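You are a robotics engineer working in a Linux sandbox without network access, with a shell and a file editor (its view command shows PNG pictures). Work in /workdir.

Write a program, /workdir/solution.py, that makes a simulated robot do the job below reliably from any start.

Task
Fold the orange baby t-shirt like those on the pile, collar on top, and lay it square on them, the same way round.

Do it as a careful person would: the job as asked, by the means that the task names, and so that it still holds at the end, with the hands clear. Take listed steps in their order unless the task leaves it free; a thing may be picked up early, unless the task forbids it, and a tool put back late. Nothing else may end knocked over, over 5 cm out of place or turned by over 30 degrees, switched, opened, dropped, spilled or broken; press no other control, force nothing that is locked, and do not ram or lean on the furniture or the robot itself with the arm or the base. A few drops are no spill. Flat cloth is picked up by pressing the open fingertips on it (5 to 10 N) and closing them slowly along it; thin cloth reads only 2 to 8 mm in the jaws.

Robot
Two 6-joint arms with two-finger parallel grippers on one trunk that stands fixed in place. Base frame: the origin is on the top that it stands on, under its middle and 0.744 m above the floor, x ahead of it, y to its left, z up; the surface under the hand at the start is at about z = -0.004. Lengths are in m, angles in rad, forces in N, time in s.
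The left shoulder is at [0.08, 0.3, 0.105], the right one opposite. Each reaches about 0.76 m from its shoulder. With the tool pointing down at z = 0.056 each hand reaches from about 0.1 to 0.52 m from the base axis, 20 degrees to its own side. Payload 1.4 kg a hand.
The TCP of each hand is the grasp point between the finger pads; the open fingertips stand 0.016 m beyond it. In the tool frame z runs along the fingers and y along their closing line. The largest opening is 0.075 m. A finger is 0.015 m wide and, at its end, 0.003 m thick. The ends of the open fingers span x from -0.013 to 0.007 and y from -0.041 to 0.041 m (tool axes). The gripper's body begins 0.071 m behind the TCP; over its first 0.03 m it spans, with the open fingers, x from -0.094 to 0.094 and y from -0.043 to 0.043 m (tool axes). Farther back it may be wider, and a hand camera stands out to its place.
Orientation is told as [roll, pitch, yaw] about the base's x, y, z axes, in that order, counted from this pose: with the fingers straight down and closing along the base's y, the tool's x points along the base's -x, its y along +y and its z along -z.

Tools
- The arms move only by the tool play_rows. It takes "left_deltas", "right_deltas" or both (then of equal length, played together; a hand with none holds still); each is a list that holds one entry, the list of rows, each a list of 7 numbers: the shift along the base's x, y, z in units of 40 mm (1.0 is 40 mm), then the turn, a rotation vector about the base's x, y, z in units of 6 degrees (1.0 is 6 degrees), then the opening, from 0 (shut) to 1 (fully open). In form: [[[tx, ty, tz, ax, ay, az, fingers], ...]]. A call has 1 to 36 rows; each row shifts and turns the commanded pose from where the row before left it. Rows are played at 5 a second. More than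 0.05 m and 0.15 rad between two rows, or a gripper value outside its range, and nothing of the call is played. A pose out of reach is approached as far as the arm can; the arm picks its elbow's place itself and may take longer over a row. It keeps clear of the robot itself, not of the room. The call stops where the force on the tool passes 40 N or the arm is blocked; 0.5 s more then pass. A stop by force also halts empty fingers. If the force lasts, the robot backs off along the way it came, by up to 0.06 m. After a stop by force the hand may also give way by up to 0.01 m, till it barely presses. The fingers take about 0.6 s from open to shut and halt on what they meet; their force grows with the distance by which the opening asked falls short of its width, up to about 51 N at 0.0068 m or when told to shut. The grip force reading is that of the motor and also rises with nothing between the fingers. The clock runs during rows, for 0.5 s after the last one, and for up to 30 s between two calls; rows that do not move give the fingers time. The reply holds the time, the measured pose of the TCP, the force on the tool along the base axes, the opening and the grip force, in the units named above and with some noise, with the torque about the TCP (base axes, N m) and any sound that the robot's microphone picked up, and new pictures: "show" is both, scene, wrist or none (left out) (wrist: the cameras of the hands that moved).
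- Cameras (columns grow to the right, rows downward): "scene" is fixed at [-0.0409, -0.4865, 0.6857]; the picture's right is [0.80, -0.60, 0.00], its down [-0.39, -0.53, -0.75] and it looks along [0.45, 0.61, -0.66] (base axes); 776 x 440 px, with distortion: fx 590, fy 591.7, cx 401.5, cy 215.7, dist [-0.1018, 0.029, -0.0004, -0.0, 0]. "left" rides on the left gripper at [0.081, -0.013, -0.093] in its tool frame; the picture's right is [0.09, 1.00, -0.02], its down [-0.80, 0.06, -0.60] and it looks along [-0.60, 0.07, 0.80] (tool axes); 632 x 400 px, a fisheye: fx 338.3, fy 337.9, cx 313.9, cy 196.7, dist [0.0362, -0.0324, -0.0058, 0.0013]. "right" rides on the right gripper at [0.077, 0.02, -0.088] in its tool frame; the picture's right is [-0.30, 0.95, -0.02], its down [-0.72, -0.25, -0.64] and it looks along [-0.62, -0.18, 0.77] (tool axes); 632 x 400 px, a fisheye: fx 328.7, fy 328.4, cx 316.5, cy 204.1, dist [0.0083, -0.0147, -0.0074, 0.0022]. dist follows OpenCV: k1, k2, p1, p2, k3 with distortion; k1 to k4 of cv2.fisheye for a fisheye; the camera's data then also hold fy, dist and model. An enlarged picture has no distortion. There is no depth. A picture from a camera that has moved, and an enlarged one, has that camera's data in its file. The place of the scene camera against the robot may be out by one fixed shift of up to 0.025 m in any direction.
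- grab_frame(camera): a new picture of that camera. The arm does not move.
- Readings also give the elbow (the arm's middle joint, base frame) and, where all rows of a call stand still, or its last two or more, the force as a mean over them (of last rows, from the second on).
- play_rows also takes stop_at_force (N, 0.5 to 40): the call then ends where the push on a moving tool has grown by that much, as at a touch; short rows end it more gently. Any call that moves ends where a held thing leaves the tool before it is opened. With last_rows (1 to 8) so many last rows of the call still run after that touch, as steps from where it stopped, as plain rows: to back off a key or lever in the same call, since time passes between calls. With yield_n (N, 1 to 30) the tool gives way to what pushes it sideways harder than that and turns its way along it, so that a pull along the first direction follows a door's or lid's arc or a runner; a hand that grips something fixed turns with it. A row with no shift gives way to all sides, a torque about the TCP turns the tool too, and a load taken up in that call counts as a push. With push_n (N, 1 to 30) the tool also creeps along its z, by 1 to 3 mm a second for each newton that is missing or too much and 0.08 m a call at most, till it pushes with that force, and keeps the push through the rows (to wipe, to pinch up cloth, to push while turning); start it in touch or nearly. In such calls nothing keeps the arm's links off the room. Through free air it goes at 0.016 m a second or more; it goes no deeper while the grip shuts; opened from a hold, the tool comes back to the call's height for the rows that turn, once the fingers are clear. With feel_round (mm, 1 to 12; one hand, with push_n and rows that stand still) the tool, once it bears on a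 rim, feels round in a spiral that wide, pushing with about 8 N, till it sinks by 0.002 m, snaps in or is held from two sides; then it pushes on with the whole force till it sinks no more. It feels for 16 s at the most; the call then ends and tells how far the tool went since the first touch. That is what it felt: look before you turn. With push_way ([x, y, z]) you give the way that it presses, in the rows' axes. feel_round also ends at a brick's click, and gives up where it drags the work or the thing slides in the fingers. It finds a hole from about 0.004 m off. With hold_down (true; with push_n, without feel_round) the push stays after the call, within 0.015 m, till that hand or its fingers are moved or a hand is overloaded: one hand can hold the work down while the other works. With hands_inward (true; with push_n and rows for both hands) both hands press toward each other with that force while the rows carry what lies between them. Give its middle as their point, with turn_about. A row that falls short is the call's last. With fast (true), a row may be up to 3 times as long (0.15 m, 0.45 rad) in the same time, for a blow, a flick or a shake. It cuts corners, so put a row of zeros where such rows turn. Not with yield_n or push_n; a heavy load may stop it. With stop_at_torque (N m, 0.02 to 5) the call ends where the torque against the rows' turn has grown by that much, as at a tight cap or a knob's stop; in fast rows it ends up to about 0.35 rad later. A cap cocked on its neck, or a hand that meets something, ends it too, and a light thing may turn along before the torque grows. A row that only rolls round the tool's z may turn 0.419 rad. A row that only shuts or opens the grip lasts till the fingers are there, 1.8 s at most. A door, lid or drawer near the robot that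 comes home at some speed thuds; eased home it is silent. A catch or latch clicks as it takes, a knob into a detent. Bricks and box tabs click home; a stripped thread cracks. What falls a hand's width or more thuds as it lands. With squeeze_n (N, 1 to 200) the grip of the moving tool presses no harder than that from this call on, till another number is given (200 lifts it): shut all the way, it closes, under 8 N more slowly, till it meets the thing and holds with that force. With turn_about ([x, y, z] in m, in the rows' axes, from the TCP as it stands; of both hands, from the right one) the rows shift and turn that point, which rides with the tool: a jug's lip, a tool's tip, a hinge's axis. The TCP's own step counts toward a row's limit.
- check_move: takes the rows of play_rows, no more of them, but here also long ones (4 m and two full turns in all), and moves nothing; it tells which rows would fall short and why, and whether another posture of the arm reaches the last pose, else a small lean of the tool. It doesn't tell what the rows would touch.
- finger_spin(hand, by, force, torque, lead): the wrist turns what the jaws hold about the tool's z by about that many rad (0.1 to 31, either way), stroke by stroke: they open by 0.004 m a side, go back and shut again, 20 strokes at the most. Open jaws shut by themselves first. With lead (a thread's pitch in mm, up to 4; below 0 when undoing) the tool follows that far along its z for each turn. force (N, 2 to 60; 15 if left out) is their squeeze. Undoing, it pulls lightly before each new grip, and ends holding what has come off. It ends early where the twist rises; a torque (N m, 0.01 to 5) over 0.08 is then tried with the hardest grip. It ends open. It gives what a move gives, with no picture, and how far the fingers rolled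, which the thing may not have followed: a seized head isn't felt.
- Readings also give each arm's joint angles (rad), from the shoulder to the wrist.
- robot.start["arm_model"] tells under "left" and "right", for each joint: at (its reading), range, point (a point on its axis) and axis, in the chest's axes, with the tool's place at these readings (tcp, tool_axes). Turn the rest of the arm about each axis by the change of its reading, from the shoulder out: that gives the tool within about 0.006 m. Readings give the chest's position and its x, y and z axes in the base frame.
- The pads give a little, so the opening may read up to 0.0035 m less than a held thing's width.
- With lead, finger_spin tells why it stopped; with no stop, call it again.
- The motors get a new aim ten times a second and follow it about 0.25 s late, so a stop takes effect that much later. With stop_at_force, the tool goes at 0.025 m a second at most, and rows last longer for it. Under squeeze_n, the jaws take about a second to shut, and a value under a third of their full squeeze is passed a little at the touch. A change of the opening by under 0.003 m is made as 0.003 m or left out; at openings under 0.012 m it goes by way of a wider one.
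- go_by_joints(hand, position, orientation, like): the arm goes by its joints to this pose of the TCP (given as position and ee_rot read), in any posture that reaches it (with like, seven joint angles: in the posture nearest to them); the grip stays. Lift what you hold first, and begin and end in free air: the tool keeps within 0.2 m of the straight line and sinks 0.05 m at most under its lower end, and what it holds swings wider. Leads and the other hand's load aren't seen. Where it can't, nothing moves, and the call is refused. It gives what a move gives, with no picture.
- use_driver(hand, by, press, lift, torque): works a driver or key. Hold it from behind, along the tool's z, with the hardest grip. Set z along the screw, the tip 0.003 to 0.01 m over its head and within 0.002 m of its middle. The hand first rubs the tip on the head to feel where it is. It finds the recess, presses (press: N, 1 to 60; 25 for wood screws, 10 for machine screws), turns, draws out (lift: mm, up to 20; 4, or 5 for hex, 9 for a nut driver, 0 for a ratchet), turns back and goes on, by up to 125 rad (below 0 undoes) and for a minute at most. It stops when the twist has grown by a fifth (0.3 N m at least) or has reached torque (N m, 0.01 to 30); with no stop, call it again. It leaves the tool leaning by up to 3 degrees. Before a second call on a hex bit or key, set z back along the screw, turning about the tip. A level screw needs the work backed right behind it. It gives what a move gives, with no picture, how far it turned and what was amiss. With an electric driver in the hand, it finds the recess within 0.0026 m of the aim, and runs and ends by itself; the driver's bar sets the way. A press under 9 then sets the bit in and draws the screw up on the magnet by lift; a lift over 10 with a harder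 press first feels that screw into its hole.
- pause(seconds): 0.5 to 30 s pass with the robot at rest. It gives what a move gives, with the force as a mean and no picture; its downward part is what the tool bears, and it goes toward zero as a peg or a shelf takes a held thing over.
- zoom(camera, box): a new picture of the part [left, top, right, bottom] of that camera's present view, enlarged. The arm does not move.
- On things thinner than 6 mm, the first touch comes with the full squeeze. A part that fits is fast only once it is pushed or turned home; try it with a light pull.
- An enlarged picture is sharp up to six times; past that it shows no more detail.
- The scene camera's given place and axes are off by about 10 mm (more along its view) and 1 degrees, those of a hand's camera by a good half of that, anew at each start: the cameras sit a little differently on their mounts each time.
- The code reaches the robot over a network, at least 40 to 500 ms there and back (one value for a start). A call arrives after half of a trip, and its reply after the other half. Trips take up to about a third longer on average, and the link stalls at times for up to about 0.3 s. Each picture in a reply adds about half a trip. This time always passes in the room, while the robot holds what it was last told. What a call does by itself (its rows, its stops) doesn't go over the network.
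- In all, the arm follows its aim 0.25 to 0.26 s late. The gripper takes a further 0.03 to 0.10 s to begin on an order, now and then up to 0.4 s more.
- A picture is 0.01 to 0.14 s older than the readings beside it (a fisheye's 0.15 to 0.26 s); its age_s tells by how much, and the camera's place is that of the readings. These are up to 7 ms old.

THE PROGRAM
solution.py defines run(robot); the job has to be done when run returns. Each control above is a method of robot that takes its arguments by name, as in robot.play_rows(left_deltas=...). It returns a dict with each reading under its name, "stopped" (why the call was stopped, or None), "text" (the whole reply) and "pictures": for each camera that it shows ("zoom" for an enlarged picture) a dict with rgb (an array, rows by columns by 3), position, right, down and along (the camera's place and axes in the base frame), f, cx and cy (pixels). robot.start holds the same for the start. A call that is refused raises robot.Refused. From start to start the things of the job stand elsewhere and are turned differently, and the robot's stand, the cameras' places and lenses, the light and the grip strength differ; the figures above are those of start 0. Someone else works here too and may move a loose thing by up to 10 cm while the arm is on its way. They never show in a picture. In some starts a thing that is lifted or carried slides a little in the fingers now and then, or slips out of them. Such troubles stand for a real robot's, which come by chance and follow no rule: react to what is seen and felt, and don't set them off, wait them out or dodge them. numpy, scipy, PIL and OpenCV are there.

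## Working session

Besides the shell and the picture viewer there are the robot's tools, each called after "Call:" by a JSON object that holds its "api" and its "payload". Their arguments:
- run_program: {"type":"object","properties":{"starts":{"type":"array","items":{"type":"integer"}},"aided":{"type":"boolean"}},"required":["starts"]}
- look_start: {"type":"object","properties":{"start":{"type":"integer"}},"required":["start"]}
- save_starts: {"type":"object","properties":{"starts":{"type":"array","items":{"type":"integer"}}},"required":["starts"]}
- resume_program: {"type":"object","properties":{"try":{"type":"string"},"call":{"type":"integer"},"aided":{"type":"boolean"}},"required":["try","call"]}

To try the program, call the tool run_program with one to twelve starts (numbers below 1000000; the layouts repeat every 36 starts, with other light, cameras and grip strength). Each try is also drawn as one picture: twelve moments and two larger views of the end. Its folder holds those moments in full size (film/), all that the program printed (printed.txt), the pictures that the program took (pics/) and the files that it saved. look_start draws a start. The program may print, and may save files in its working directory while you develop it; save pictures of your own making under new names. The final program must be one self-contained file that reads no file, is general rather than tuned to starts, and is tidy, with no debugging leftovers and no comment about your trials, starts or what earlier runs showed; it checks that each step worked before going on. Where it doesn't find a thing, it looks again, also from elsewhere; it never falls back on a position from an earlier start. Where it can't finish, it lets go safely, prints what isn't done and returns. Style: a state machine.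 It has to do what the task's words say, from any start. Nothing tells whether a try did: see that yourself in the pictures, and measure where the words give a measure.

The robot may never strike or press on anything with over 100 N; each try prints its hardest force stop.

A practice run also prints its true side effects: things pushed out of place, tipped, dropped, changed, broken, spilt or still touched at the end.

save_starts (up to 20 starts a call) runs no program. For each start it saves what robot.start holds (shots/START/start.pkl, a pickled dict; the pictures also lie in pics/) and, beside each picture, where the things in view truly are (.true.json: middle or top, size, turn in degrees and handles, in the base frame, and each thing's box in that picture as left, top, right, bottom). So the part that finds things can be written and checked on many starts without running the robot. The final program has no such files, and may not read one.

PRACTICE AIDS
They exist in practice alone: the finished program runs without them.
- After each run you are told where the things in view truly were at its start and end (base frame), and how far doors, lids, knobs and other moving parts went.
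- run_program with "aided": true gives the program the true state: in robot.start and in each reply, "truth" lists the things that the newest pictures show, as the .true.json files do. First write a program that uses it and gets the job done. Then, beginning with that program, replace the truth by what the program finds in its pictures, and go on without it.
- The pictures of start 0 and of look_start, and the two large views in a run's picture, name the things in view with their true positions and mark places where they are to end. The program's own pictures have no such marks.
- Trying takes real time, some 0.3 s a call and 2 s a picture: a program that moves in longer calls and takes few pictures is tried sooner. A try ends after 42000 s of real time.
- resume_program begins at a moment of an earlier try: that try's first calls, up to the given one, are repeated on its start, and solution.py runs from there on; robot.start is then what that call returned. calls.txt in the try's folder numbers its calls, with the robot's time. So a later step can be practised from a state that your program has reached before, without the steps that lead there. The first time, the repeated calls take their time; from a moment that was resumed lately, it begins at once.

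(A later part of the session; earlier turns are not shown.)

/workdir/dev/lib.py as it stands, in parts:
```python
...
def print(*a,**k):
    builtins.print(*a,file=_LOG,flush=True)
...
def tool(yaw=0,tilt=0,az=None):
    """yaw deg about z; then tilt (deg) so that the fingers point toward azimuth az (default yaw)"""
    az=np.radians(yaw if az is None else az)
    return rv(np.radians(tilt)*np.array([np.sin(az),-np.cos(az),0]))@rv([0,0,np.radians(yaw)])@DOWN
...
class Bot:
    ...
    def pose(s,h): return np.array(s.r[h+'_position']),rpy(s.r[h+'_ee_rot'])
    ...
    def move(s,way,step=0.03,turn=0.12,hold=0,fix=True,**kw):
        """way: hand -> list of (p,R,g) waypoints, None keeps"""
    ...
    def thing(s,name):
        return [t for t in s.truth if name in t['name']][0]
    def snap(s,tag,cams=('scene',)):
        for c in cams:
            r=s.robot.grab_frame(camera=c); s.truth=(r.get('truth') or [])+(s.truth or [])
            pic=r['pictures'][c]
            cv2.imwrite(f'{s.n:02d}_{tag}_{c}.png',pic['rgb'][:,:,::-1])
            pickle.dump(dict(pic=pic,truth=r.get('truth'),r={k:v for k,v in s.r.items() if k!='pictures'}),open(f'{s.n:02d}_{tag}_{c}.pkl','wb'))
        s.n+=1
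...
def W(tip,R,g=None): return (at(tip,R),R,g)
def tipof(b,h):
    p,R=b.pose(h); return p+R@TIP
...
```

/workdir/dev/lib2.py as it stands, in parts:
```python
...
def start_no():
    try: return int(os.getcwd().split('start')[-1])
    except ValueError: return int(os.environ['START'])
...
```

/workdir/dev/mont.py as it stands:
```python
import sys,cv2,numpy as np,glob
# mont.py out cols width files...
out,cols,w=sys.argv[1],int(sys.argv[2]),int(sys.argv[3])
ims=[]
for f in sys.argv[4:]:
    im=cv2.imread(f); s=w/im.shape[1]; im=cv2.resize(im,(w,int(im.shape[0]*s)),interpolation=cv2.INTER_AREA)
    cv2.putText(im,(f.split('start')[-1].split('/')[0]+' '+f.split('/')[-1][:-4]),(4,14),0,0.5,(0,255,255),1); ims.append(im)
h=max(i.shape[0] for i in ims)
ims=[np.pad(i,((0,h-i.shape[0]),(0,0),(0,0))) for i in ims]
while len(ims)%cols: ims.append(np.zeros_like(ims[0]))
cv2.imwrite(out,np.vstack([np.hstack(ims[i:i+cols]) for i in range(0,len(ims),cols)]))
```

View /workdir/dev/m.png

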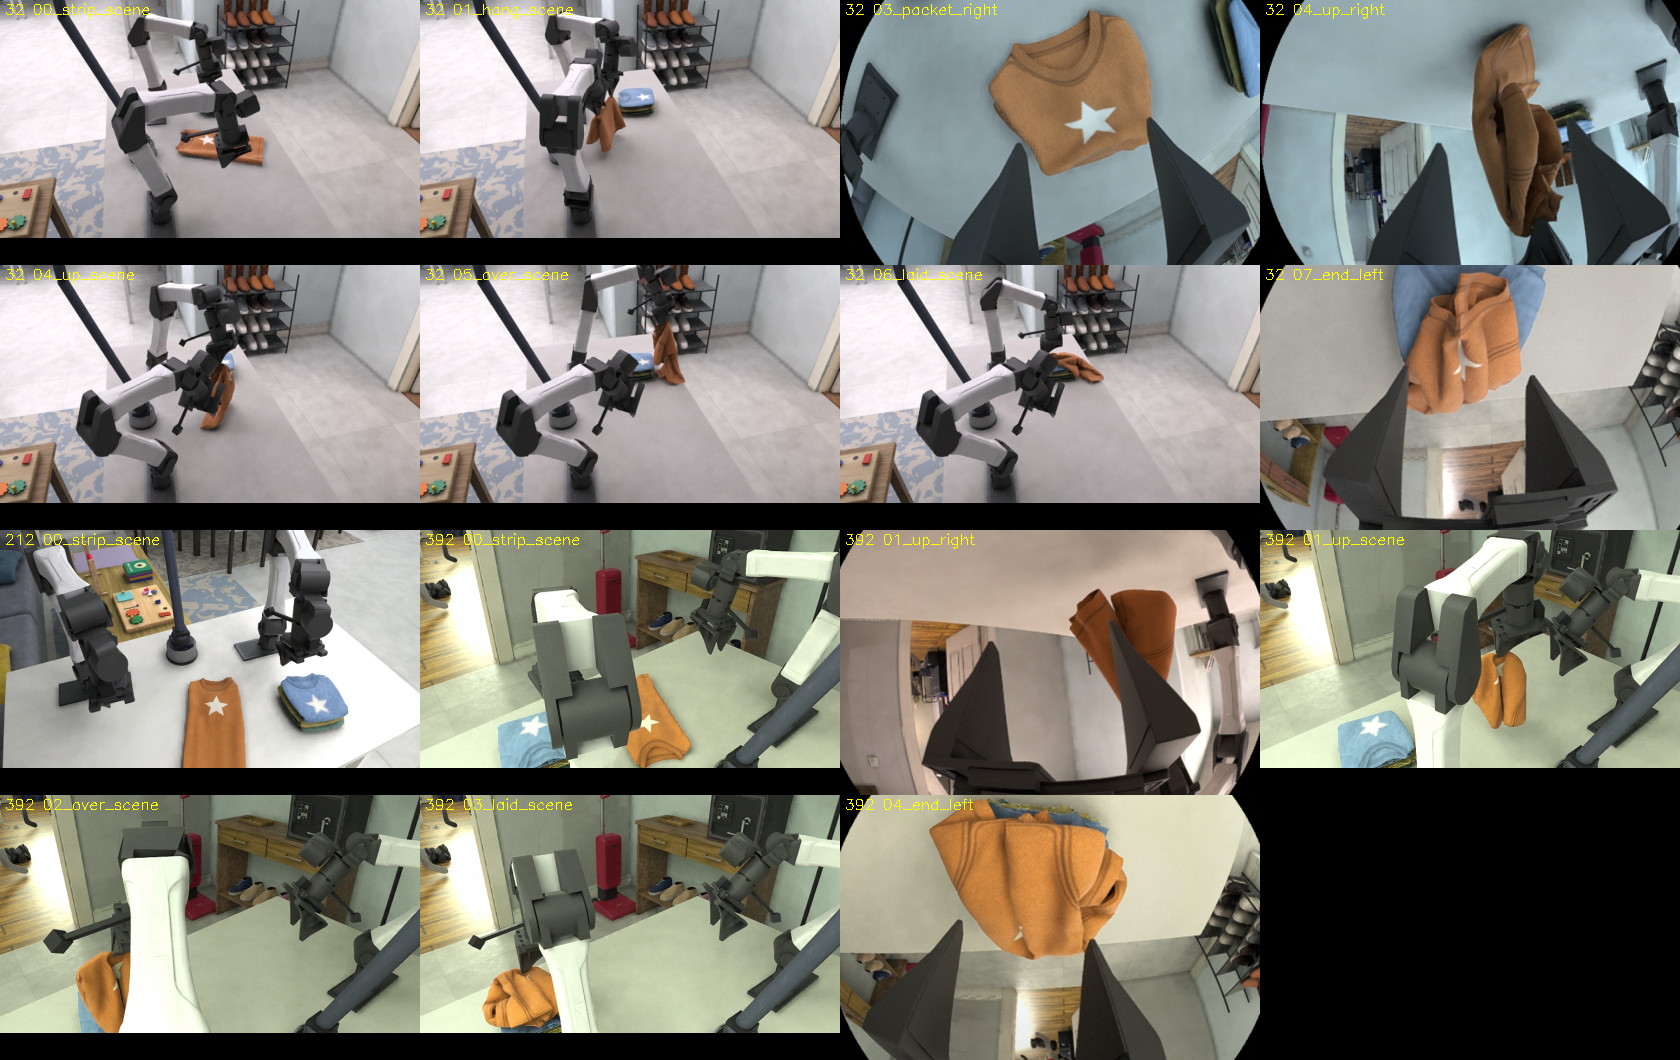

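```bash
cd /workdir
cat > dev/e9.py <<'E'
def main(robot):
    b=Bot(robot); zt=b.thing('orange')['centre'][2]-0.002; h='right'
    if start_no()==32:
        b.move({'right':[W([0.3,-0.07,0.13],tool(80,50),1)]},step=0.045,turn=0.14)
        for yaw,g in ((0,0),(0,1),(-90,0),(-90,1),(-45,0),(50,0)):
            b.move({'left':[W([0.27,0.08,0.04],tool(yaw,0),g)]},hold=3); b.snap('f%d_%d'%(yaw,g),('right','left'))
    else:
        for g in (1,0):
          for tilt in (0,15,25,32,39,46,53,60):
            R=tool(80,-tilt); xy=[0.33,-0.33]
            b.move({h:[W([*xy,0.09],R,g)]},hold=1)
            b.move({h:[W([*xy,0.07 if tilt>40 else 0.04],R,g)]},hold=1)
            b.move({h:[W([*xy,-0.03],R,g)]},step=0.01,stop_at_force=6)
            p,Rm=b.pose(h); print('T',g,tilt,round(np.degrees(np.arccos(-Rm[2,2])),1),round((tipof(b,h)[2]-zt)*1e3,1),b.r[h+'_ft_force'],b.r[h+'_moment'])
            b.move({h:[W([*xy,0.09],R,g)]})
E
cat dev/lib.py dev/lib2.py dev/e9.py > solution.py; python dev/mock.py 32 19
```

```text
32 18.7 
19 96.0 
```

Call:
{"api": "run_program", "payload": {"starts": [32,19], "aided": true}}

```text
start 32: the program ran to its end; ended at 25 s after 19 calls; force stops 0; side effects: none; picture: runs/018_start32/film.png
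truly, at the start (base frame, m): orange baby t-shirt middle [0.296, 0.015, -0.006], its own corners (two of the hem, then the upper outer ends) [[0.462, -0.139, -0.006], [0.491, 0.128, -0.003], [0.232, 0.232, -0.005], [0.185, -0.183, -0.005]], the middle of its top edge [0.136, 0.033, -0.006], 100% lying open; folded blue baby t-shirt middle [0.339, 0.296, 0.042], turned 82.0 degrees
truly, at the end (base frame, m): orange baby t-shirt middle [0.296, 0.015, -0.006], its own corners (two of the hem, then the upper outer ends) [[0.462, -0.139, -0.006], [0.491, 0.128, -0.003], [0.232, 0.232, -0.005], [0.185, -0.183, -0.005]], the middle of its top edge [0.136, 0.033, -0.006], 100% lying open; folded yellow baby t-shirt middle [0.335, 0.301, 0.022], turned 83.0 degrees; folded blue baby t-shirt middle [0.339, 0.296, 0.042], turned 82.0 degrees; folded green baby t-shirt middle [0.342, 0.306, 0.002], turned 80.0 degrees

start 19: the program ran to its end; ended at 115 s after 64 calls; force stops 0; side effects: none; picture: runs/018_start19/film.png
truly, at the start (base frame, m): orange baby t-shirt middle [0.302, 0.106, -0.004], its own corners (two of the hem, then the upper outer ends) [[0.496, -0.012, -0.004], [0.471, 0.256, -0.002], [0.196, 0.307, -0.003], [0.234, -0.11, -0.003]], the middle of its top edge [0.142, 0.092, -0.004], 100% lying open; folded blue baby t-shirt middle [0.353, 0.526, 0.044], turned 70.0 degrees; folded yellow baby t-shirt middle [0.35, 0.531, 0.024], turned 72.0 degrees; folded green baby t-shirt middle [0.357, 0.535, 0.004], turned 69.0 degrees
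truly, at the end (base frame, m): orange baby t-shirt middle [0.302, 0.106, -0.004], its own corners (two of the hem, then the upper outer ends) [[0.496, -0.012, -0.004], [0.471, 0.256, -0.002], [0.196, 0.307, -0.003], [0.234, -0.11, -0.003]], the middle of its top edge [0.142, 0.092, -0.004], 100% lying open; folded blue baby t-shirt middle [0.353, 0.526, 0.044], turned 70.0 degrees; folded yellow baby t-shirt middle [0.35, 0.531, 0.024], turned 72.0 degrees; folded green baby t-shirt middle [0.357, 0.535, 0.004], turned 69.0 degrees
```

```bash
cd /workdir; grep '^T\|Error' runs/018_start19/log.txt; grep '!!' runs/018_start19/log.txt | head -1; python dev/mont.py dev/m.png 3 600 runs/018_start32/*_right.png; python -c "
import cv2,numpy as np
a=cv2.imread('dev/m.png'); cv2.imwrite('dev/m.png',(255*(a/255.)**0.6).astype(np.uint8))"
```

```text
T 1 0 0.7 0.6 [0.0, 1.9, 4.2] [-0.01, 0.19, -0.1]
T 1 15 15.0 3.0 [-0.1, 2.4, 3.2] [0.06, 0.17, -0.12]
T 1 25 25.0 6.1 [-0.1, 1.4, 3.1] [0.07, 0.11, -0.13]
T 1 32 32.6 8.0 [0.3, 1.4, 0.7] [0.0, 0.01, -0.02]
T 1 39 38.9 9.6 [1.3, 1.4, 1.8] [0.07, 0.09, -0.09]
T 1 46 45.1 20.7 [1.0, 1.2, 3.2] [0.5, 0.1, -0.26]
T 1 53 54.2 40.7 [2.4, 0.9, 3.0] [0.55, 0.04, -0.32]
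T 1 60 60.7 56.5 [0.6, 0.2, 1.6] [0.19, 0.0, -0.1]
T 0 0 0.5 -2.0 [0.6, 1.1, 4.0] [-0.06, 0.02, -0.03]
T 0 15 13.7 0.7 [-0.1, 1.9, 3.1] [0.04, -0.01, 0.01]
T 0 25 25.3 3.9 [0.7, 3.3, 3.2] [0.09, 0.0, -0.04]
T 0 32 32.0 5.7 [0.6, 1.2, 1.9] [0.04, 0.02, 0.01]
T 0 39 39.6 8.1 [0.4, -0.2, 1.0] [0.04, 0.0, -0.02]
T 0 46 44.9 18.1 [0.2, 1.2, 3.4] [0.59, -0.05, -0.04]
T 0 53 54.0 37.2 [1.0, 0.9, 1.2] [0.25, -0.07, -0.08]
T 0 60 60.2 50.6 [0.9, 0.1, 0.4] [0.05, -0.02, -0.01]
   !! call 3 stopped in row 7 (right hand): the force on the tool changed by as much as was asked; the commanded pose now lies on the row's line, as far along as the tool got []
```

View /workdir/dev/m.png

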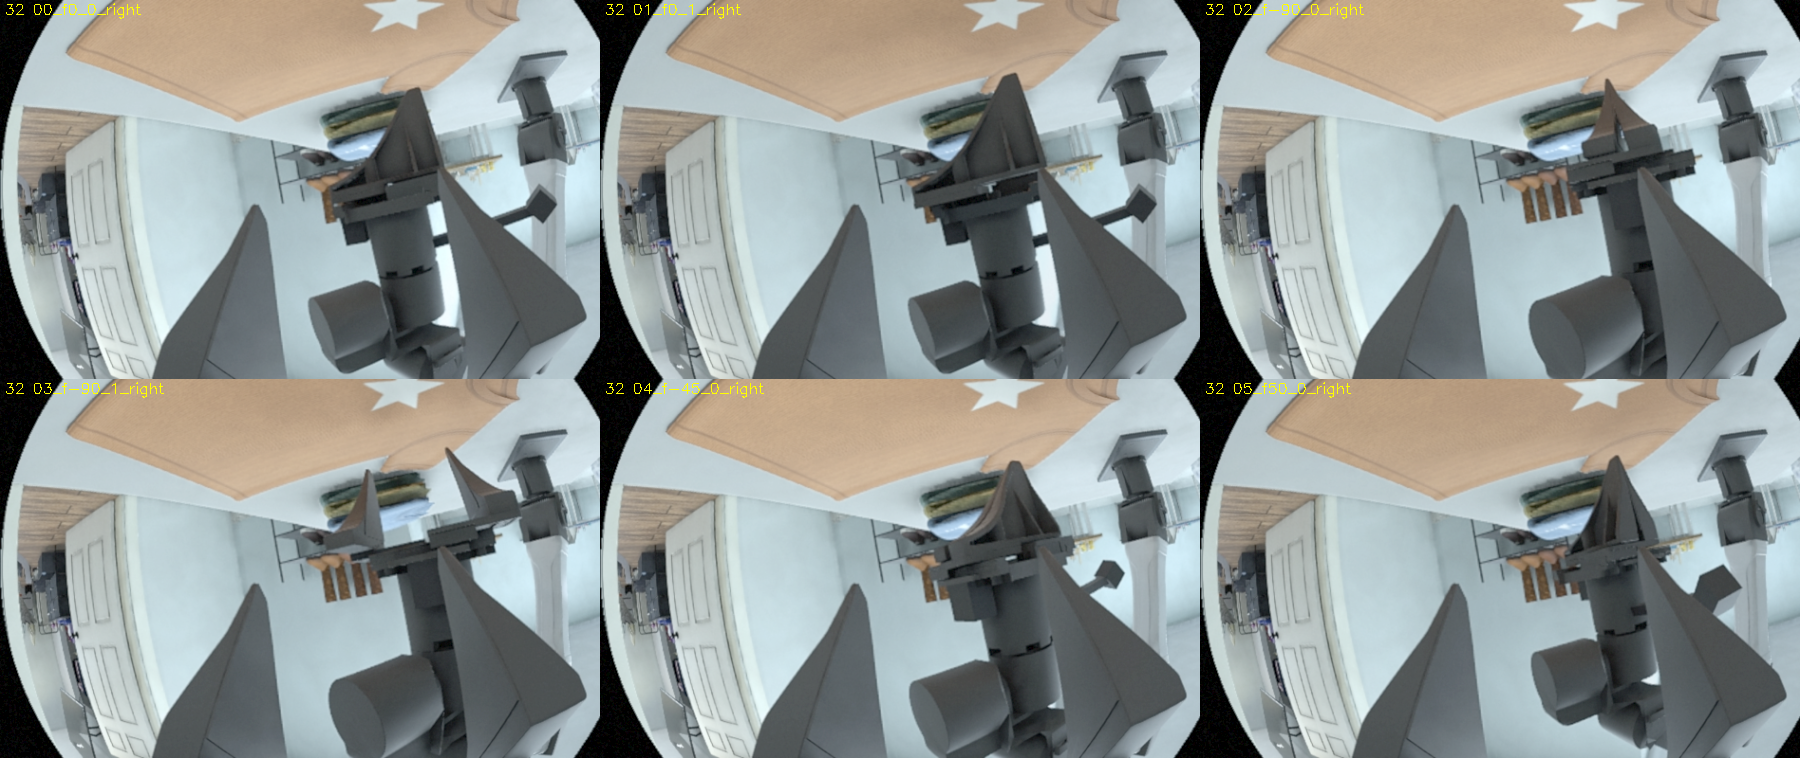

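```bash
cd /workdir; ls; wc -l dev/*.py; cat dev/lib.py
```

```text
dev
pics
runs
shots
solution.py
start0
   30 dev/cam.py
   22 dev/e1.py
   13 dev/e2.py
   17 dev/e3.py
   29 dev/e4.py
   38 dev/e5.py
   58 dev/e6.py
   25 dev/e7.py
    3 dev/e8.py
   15 dev/e9.py
   23 dev/fitcol.py
   25 dev/fitcol2.py
    8 dev/keys.py
   31 dev/kin.py
  169 dev/lib.py
   84 dev/lib2.py
   34 dev/mock.py
   11 dev/mont.py
   62 dev/pnp.py
   22 dev/seg.py
   16 dev/sheet.py
   18 dev/stiff.py
   12 dev/t1.py
    8 dev/t2.py
   12 dev/tv.py
  785 total
import time, pickle, builtins
_LOG=open('log.txt','a')
def print(*a,**k):
    builtins.print(*a,file=_LOG,flush=True)
import numpy as np, cv2
from scipy.spatial.transform import Rotation as Rot
HANDS=('left','right')
DOWN=np.diag([-1.,1.,-1.])
UP=np.array([0,0,1.])
def rv(v): return Rot.from_rotvec(v).as_matrix()
def rlog(R): return Rot.from_matrix(R).as_rotvec()
def rpy(r): return Rot.from_euler('xyz',r).as_matrix()@DOWN
def tool(yaw=0,tilt=0,az=None):
    """yaw deg about z; then tilt (deg) so that the fingers point toward azimuth az (default yaw)"""
    az=np.radians(yaw if az is None else az)
    return rv(np.radians(tilt)*np.array([np.sin(az),-np.cos(az),0]))@rv([0,0,np.radians(yaw)])@DOWN
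class Kin:
    def __init__(s,m,chest):
        k=[0,1,3,4,5,6]
        s.at=np.array(m['at'])[k]; s.rng=np.array(m['range'])[k]
        s.pt=np.array(m['point'])[k]+chest; s.ax=np.array(m['axis'])[k]
        s.ax/=np.linalg.norm(s.ax,axis=1)[:,None]
        s.tcp=np.array(m['tcp'])+chest
        u,_,vt=np.linalg.svd(np.array(m['tool_axes']).T); s.R0=u@vt; s.setup()
    def fk(s,q,full=False):
        R=np.eye(3);t=np.zeros(3);P=[];A=[]
        for i in range(6):
            P.append(R@s.pt[i]+t);A.append(R@s.ax[i])
            r=cv2.Rodrigues(s.ax[i]*(q[i]-s.at[i]))[0]; t=t+R@(s.pt[i]-r@s.pt[i]); R=R@r
        if full: return R@s.tcp+t,R@s.R0,np.array(P),np.array(A)
        return R@s.tcp+t,R@s.R0
    def _raw(s,p,R):
        w=p+R@s.wt-s.pt[1]*[0,0,1]-s.pt[0]*[1,1,0]; az=np.arctan2(w[...,1],w[...,0]); c,n=np.cos(az),np.sin(az)
        M=np.stack([c[...,None]*R[...,0,:]+n[...,None]*R[...,1,:],c[...,None]*R[...,1,:]-n[...,None]*R[...,0,:],R[...,2,:]],-2)
        d=-M[...,2]; th=np.arctan2(d[...,0],d[...,2]); ph=-np.arcsin(np.clip(d[...,1],-1,1))
        roll=np.arctan2(-M[...,1,0],M[...,1,1])
        x=np.hypot(w[...,0],w[...,1])-s.l0+s.l3*np.sin(th); z=w[...,2]+s.l3*np.cos(th); r=np.hypot(x,z)
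        ca=np.clip((r*r+s.l1**2-s.l2**2)/(2*r*s.l1),-1,1); a1=np.arctan2(x,z)-np.arccos(ca)
        a2=np.arccos(np.clip((r*r-s.l1**2-s.l2**2)/(2*s.l1*s.l2),-1,1))
        return np.stack([az,a1,a2-5*np.maximum(r-s.l1-s.l2,0),th-a1-a2,ph,roll],-1)*s.sg
    def setup(s):
        n=np.cross(s.ax[4],s.ax[5]); w=np.linalg.solve(np.array([s.ax[4],-s.ax[5],n]).T,s.pt[5]-s.pt[4]); w=s.pt[4]+w[0]*s.ax[4]
        s.wt=s.R0.T@(w-s.tcp); d=lambda a,b: np.linalg.norm(np.cross(a-b,s.ax[1]))
        s.l0=np.hypot(*(s.pt[1]-s.pt[0])[:2]); s.l1=d(s.pt[1],s.pt[2]); s.l2=d(s.pt[2],s.pt[3]); s.l3=d(s.pt[3],w)
        s.sg=np.array([np.sign(s.ax[0,2]),1,1,1,np.sign(s.ax[4,0]),np.sign(s.ax[5,2])]); s.off=s.at-s._raw(s.tcp,s.R0); s.rng[2,0]=s.off[2]+0.15
    def solve(s,p,R): return s._raw(np.asarray(p,float),np.asarray(R,float))+s.off
    def room(s,p,R):
        q=s.solve(p,R); return np.minimum(q-s.rng[:,0],s.rng[:,1]-q).min(-1)
    def ik(s,p,R,q=None,margin=0.03):
        return s.solve(p,R),max(0,margin-s.room(p,R))
class Bot:
    def __init__(s,robot):
        s.robot=robot; s.r=robot.start; s.t0=time.time()
        s.kin={h:Kin(s.r['arm_model'][h],np.array(s.r['chest position'])) for h in HANDS}
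        s.cmd={h:s.pose(h) for h in HANDS}
        s.g={h:(1.0 if s.r[h+'_grip_width']>0.06 else 0.0 if s.r[h+'_grip_width']<0.012 else s.r[h+'_grip_width']/0.075) for h in HANDS}
        s.truth=s.r.get('truth'); s.n=0; s.log=[]
    def pose(s,h): return np.array(s.r[h+'_position']),rpy(s.r[h+'_ee_rot'])
    def q(s,h): return np.array(s.r[h+'_joint angles'])[[0,1,3,4,5,6]]
    def say(s,tag,hands=HANDS):
        o=f"{tag} t={s.r['time_s']} real={time.time()-s.t0:.0f} stop={s.r['stopped']}"
        for h in hands:
            p,R=s.pose(h)
            o+=f"\n   {h[0]} p={np.round(p,4)} e={np.round((p-s.cmd[h][0])*1e3,1)} er={np.round(np.degrees(rlog(R@s.cmd[h][1].T)),1)} F={s.r[h+'_ft_force']} w={s.r[h+'_grip_width']} gf={s.r[h+'_grasp_force']}"
        for k in s.r:
            if 'reach' in k or 'sound' in k: o+=f"\n   !! {k}: {s.r[k]}"
        print(o,flush=True)
    def play(s,paths,**kw):
        """paths: hand -> list of (p,R,g) one per row"""
        n=len(next(iter(paths.values())))
        for a in range(0,n,36):
            args={}
            for h,path in paths.items():
                p0,R0=s.cmd[h]; rows=[]
                for p,R,g in path[a:a+36]:
                    rows.append([float(x) for x in np.r_[(p-p0)/0.04,rlog(R@R0.T)/np.radians(6),g]]); p0,R0=p,R
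                s.cmd[h]=(p0,R0); s.g[h]=g
                args[h+'_deltas']=[rows]
            s.r=s.robot.play_rows(**args,**kw)
            pass
            s.log.append(dict(cmd=dict(s.cmd),r={k:v for k,v in s.r.items() if k not in('pictures','text')}))
            short=[h for h in paths if any('reach' in k and k.startswith(h) for k in s.r)]
            if s.r['stopped'] or short: print('   !! call',len(s.log),s.r['stopped'],[(k[:5],s.r[k]) for k in s.r if 'reach' in k])
            if short and not s.r['stopped']: s.r=s.robot.pause(seconds=0.6); s.r['stopped']=None
            print('   .',len(s.log),len(rows),s.r['time_s'],*[(h[0],np.round((s.pose(h)[0]-s.cmd[h][0])*1e3).astype(int).tolist(),round(s.r[h+'_ft_force'][2])) for h in paths])
            if s.r['stopped'] or short or 'push_n' in kw:
                for h in paths: s.cmd[h]=s.pose(h)
                if s.r['stopped'] or short: return False
        return True
    def move(s,way,step=0.03,turn=0.12,hold=0,fix=True,**kw):
        """way: hand -> list of (p,R,g) waypoints, None keeps"""
        cur={h:(*s.cmd[h],s.g[h]) for h in way}; paths={h:[] for h in way}
        for i in range(len(next(iter(way.values())))):
            nxt={h:tuple(c if w is None else (np.array(w,float) if j<2 else w) for j,(c,w) in enumerate(zip(cur[h],way[h][i]))) for h in way}
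            n=int(max(1,*[np.ceil(max(np.linalg.norm(nxt[h][0]-cur[h][0])/step,np.linalg.norm(rlog(nxt[h][1]@cur[h][1].T))/turn)) for h in way]))
            for h in way:
                (p0,R0,g0),(p1,R1,g1)=cur[h],nxt[h]; w=rlog(R1@R0.T)
                paths[h]+=[(p0+(p1-p0)*k/n,rv(w*k/n)@R0,g0+(g1-g0)*k/n) for k in range(1,n+1)]
            cur=nxt
        if fix:
            for h in way: paths[h]=s.reachable(h,paths[h])
            paths=s.refine(paths)
        for h in way:
            paths[h]+=[paths[h][-1]]*hold
            for i,(p,R,g) in enumerate(paths[h]):
                q,e=s.kin[h].ik(p,R,margin=0.0)
                if e>0: print('   ?? unreachable',h,i,np.round(p,3),round(e,3),np.round(q,2)); break
        return s.play(paths,**kw)
    def reachable(s,h,path,margin=0.04):
        tips=np.array([p+R@TIP for p,R,g in path]); Rs=np.array([R for p,R,g in path])
        d=tips[:,:2]-s.kin[h].pt[0,:2]; ax=np.c_[d[:,1],-d[:,0],0*d[:,0]]/np.hypot(*d.T)[:,None]
        L=np.radians(np.arange(0,70,1.5)); R=Rot.from_rotvec((ax[:,None]*L[:,None]).reshape(-1,3)).as_matrix().reshape(len(d),len(L),3,3)@Rs[:,None]
        P=tips[:,None]-R@TIP; far=np.c_[-ax[:,1],ax[:,0],ax[:,0]*0+1][:,None]*0.008; room=np.minimum(np.minimum(s.kin[h].room(P,R),s.kin[h].room(P+far,R)),margin); need=L[room.argmax(1)]; i=np.arange(len(d))
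        need=np.max(need[None,:]-np.radians(5)*abs(i[:,None]-i[None,:]),1)
        R=Rot.from_rotvec(ax*need[:,None]).as_matrix()@Rs
        return [(t-r@TIP,r,w[2]) for t,r,w in zip(tips,R,path)]
    def refine(s,paths):
        out={h:[] for h in paths}; cur={h:(*s.cmd[h],s.g[h]) for h in paths}
        for i in range(len(next(iter(paths.values())))):
            n=int(max(1,*[np.ceil(max(np.linalg.norm(paths[h][i][0]-cur[h][0])/0.049,np.linalg.norm(rlog(paths[h][i][1]@cur[h][1].T))/0.148)) for h in paths]))
            for h in paths:
                (p0,R0,g0),(p1,R1,g1)=cur[h],paths[h][i]; w=rlog(R1@R0.T)
                out[h]+=[(p0+(p1-p0)*k/n,rv(w*k/n)@R0,g0+(g1-g0)*k/n) for k in range(1,n+1)]; cur[h]=paths[h][i]
        return out
    def thing(s,name):
        return [t for t in s.truth if name in t['name']][0]
    def snap(s,tag,cams=('scene',)):
        for c in cams:
            r=s.robot.grab_frame(camera=c); s.truth=(r.get('truth') or [])+(s.truth or [])
            pic=r['pictures'][c]
            cv2.imwrite(f'{s.n:02d}_{tag}_{c}.png',pic['rgb'][:,:,::-1])
            pickle.dump(dict(pic=pic,truth=r.get('truth'),r={k:v for k,v in s.r.items() if k!='pictures'}),open(f'{s.n:02d}_{tag}_{c}.pkl','wb'))
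        s.n+=1
TIP=np.array([-0.003,0,0.016])
SG={'left':1,'right':-1}
def at(tip,R): return np.array(tip,float)-R@TIP
def W(tip,R,g=None): return (at(tip,R),R,g)
def tipof(b,h):
    p,R=b.pose(h); return p+R@TIP
def pinch(b,tg,Rs,zt,op=0.4,depth=0.010,snap=None):
    """tg: hand->xy"""
    b.move({h:[W(np.r_[tg[h],zt+0.035],Rs[h],op)] for h in tg},step=0.04,turn=0.14); b.say('above',tg)
    b.move({h:[W(np.r_[tg[h],zt+0.01],Rs[h]),W(np.r_[tg[h],zt-depth],Rs[h])] for h in tg},step=0.013); b.say('press',tg)
    print({h:np.round(tipof(b,h),4) for h in tg})
    if snap: b.snap(snap+'_press',tuple(tg))
    b.play({h:[(b.cmd[h][0]+[0,0,-0.0002*(i+1)],b.cmd[h][1],g) for i,g in enumerate(np.r_[np.linspace(op,0,6)[1:],0])] for h in tg}); b.say('shut',tg)
    if snap: b.snap(snap+'_shut',tuple(tg))
def frame(b):
    o=b.thing('orange'); n=np.array(o['neck']); c=np.array(o['own_corners'])
    u=(c[0]+c[1])/2-n; u[2]=0; u/=np.linalg.norm(u); v=np.array([-u[1],u[0],0])
    return n[:2],u[:2],v[:2],c[:,:2],o
def best_tilt(b,h,tip,yaw,lo=0,zs=(-0.012,0.04)):
    for t in range(lo,66,5):
        R=tool(yaw,t)
        if all(b.kin[h].ik(at(np.r_[tip,z],R),R,margin=0.12)[1]<1e-3 for z in zs): return t
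    print('no tilt',h,tip,yaw); return 60
def park(b):
    b.move({h:[(np.r_[0.33,0.3*SG[h],0.16],tool(0,15),1)] for h in HANDS},step=0.045,turn=0.14)
LAY= {0: [0.314, -0.034], 1: [0.322, 0.052], 2: [0.316, 0.09], 3: [0.278, 0.133], 4: [0.348, -0.004], 5: [0.323, 0.02], 6: [0.347, 0.028], 7: [0.278, -0.045], 8: [0.369, 0.131], 9: [0.359, 0.115], 10: [0.322, 0.086], 11: [0.373, 0.111], 12: [0.292, -0.086], 13: [0.252, 0.06], 14: [0.248, 0.08], 15: [0.321, 0.013], 16: [0.243, 0.023], 17: [0.353, 0.083], 18: [0.266, 0.055], 19: [0.302, 0.106], 20: [0.323, -0.058], 21: [0.286, 0.005], 22: [0.255, -0.032], 23: [0.258, 0.063], 24: [0.258, 0.062], 25: [0.316, 0.02], 26: [0.306, 0.033], 27: [0.366, 0.113], 28: [0.268, -0.005], 29: [0.357, 0.122], 30: [0.291, 0.085], 31: [0.284, 0.16], 32: [0.296, 0.015], 33: [0.387, 0.106], 34: [0.332, -0.011], 35: [0.265, 0.006]}
def layout(b):
    c=np.array(b.thing('orange')['centre'][:2]); return min(LAY,key=lambda s:np.linalg.norm(c-LAY[s]))
def pinch2(b,tg,Rs,zt,op=0.55,F=7,nshut=6,snap=None,direct=False):
    b.move({h:[W(np.r_[tg[h],zt+0.04],Rs[h],op),W(np.r_[tg[h],zt+0.014],Rs[h],op)] for h in tg},step=0.04,turn=0.14)
    err={h:np.r_[tg[h]-tipof(b,h)[:2],0] for h in tg}
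    b.move({h:[(b.cmd[h][0]+err[h]+[0,0,-0.016],None,None)] for h in tg},step=0.02); b.say('touch',tg)
    keep=dict(b.cmd)
    b.play({h:[(*b.cmd[h],op)]*5+[(b.cmd[h][0]+[0.0002*(i%2),0,0],b.cmd[h][1],g) for i,g in enumerate(np.r_[np.linspace(op,0,nshut+1)[1:],0],1)] for h in tg},push_n=F)
    b.cmd.update(keep); b.say('shut',tg); print({h:np.round(tipof(b,h),4) for h in tg})
    if snap: b.snap(snap+'_shut',tuple(tg))
```

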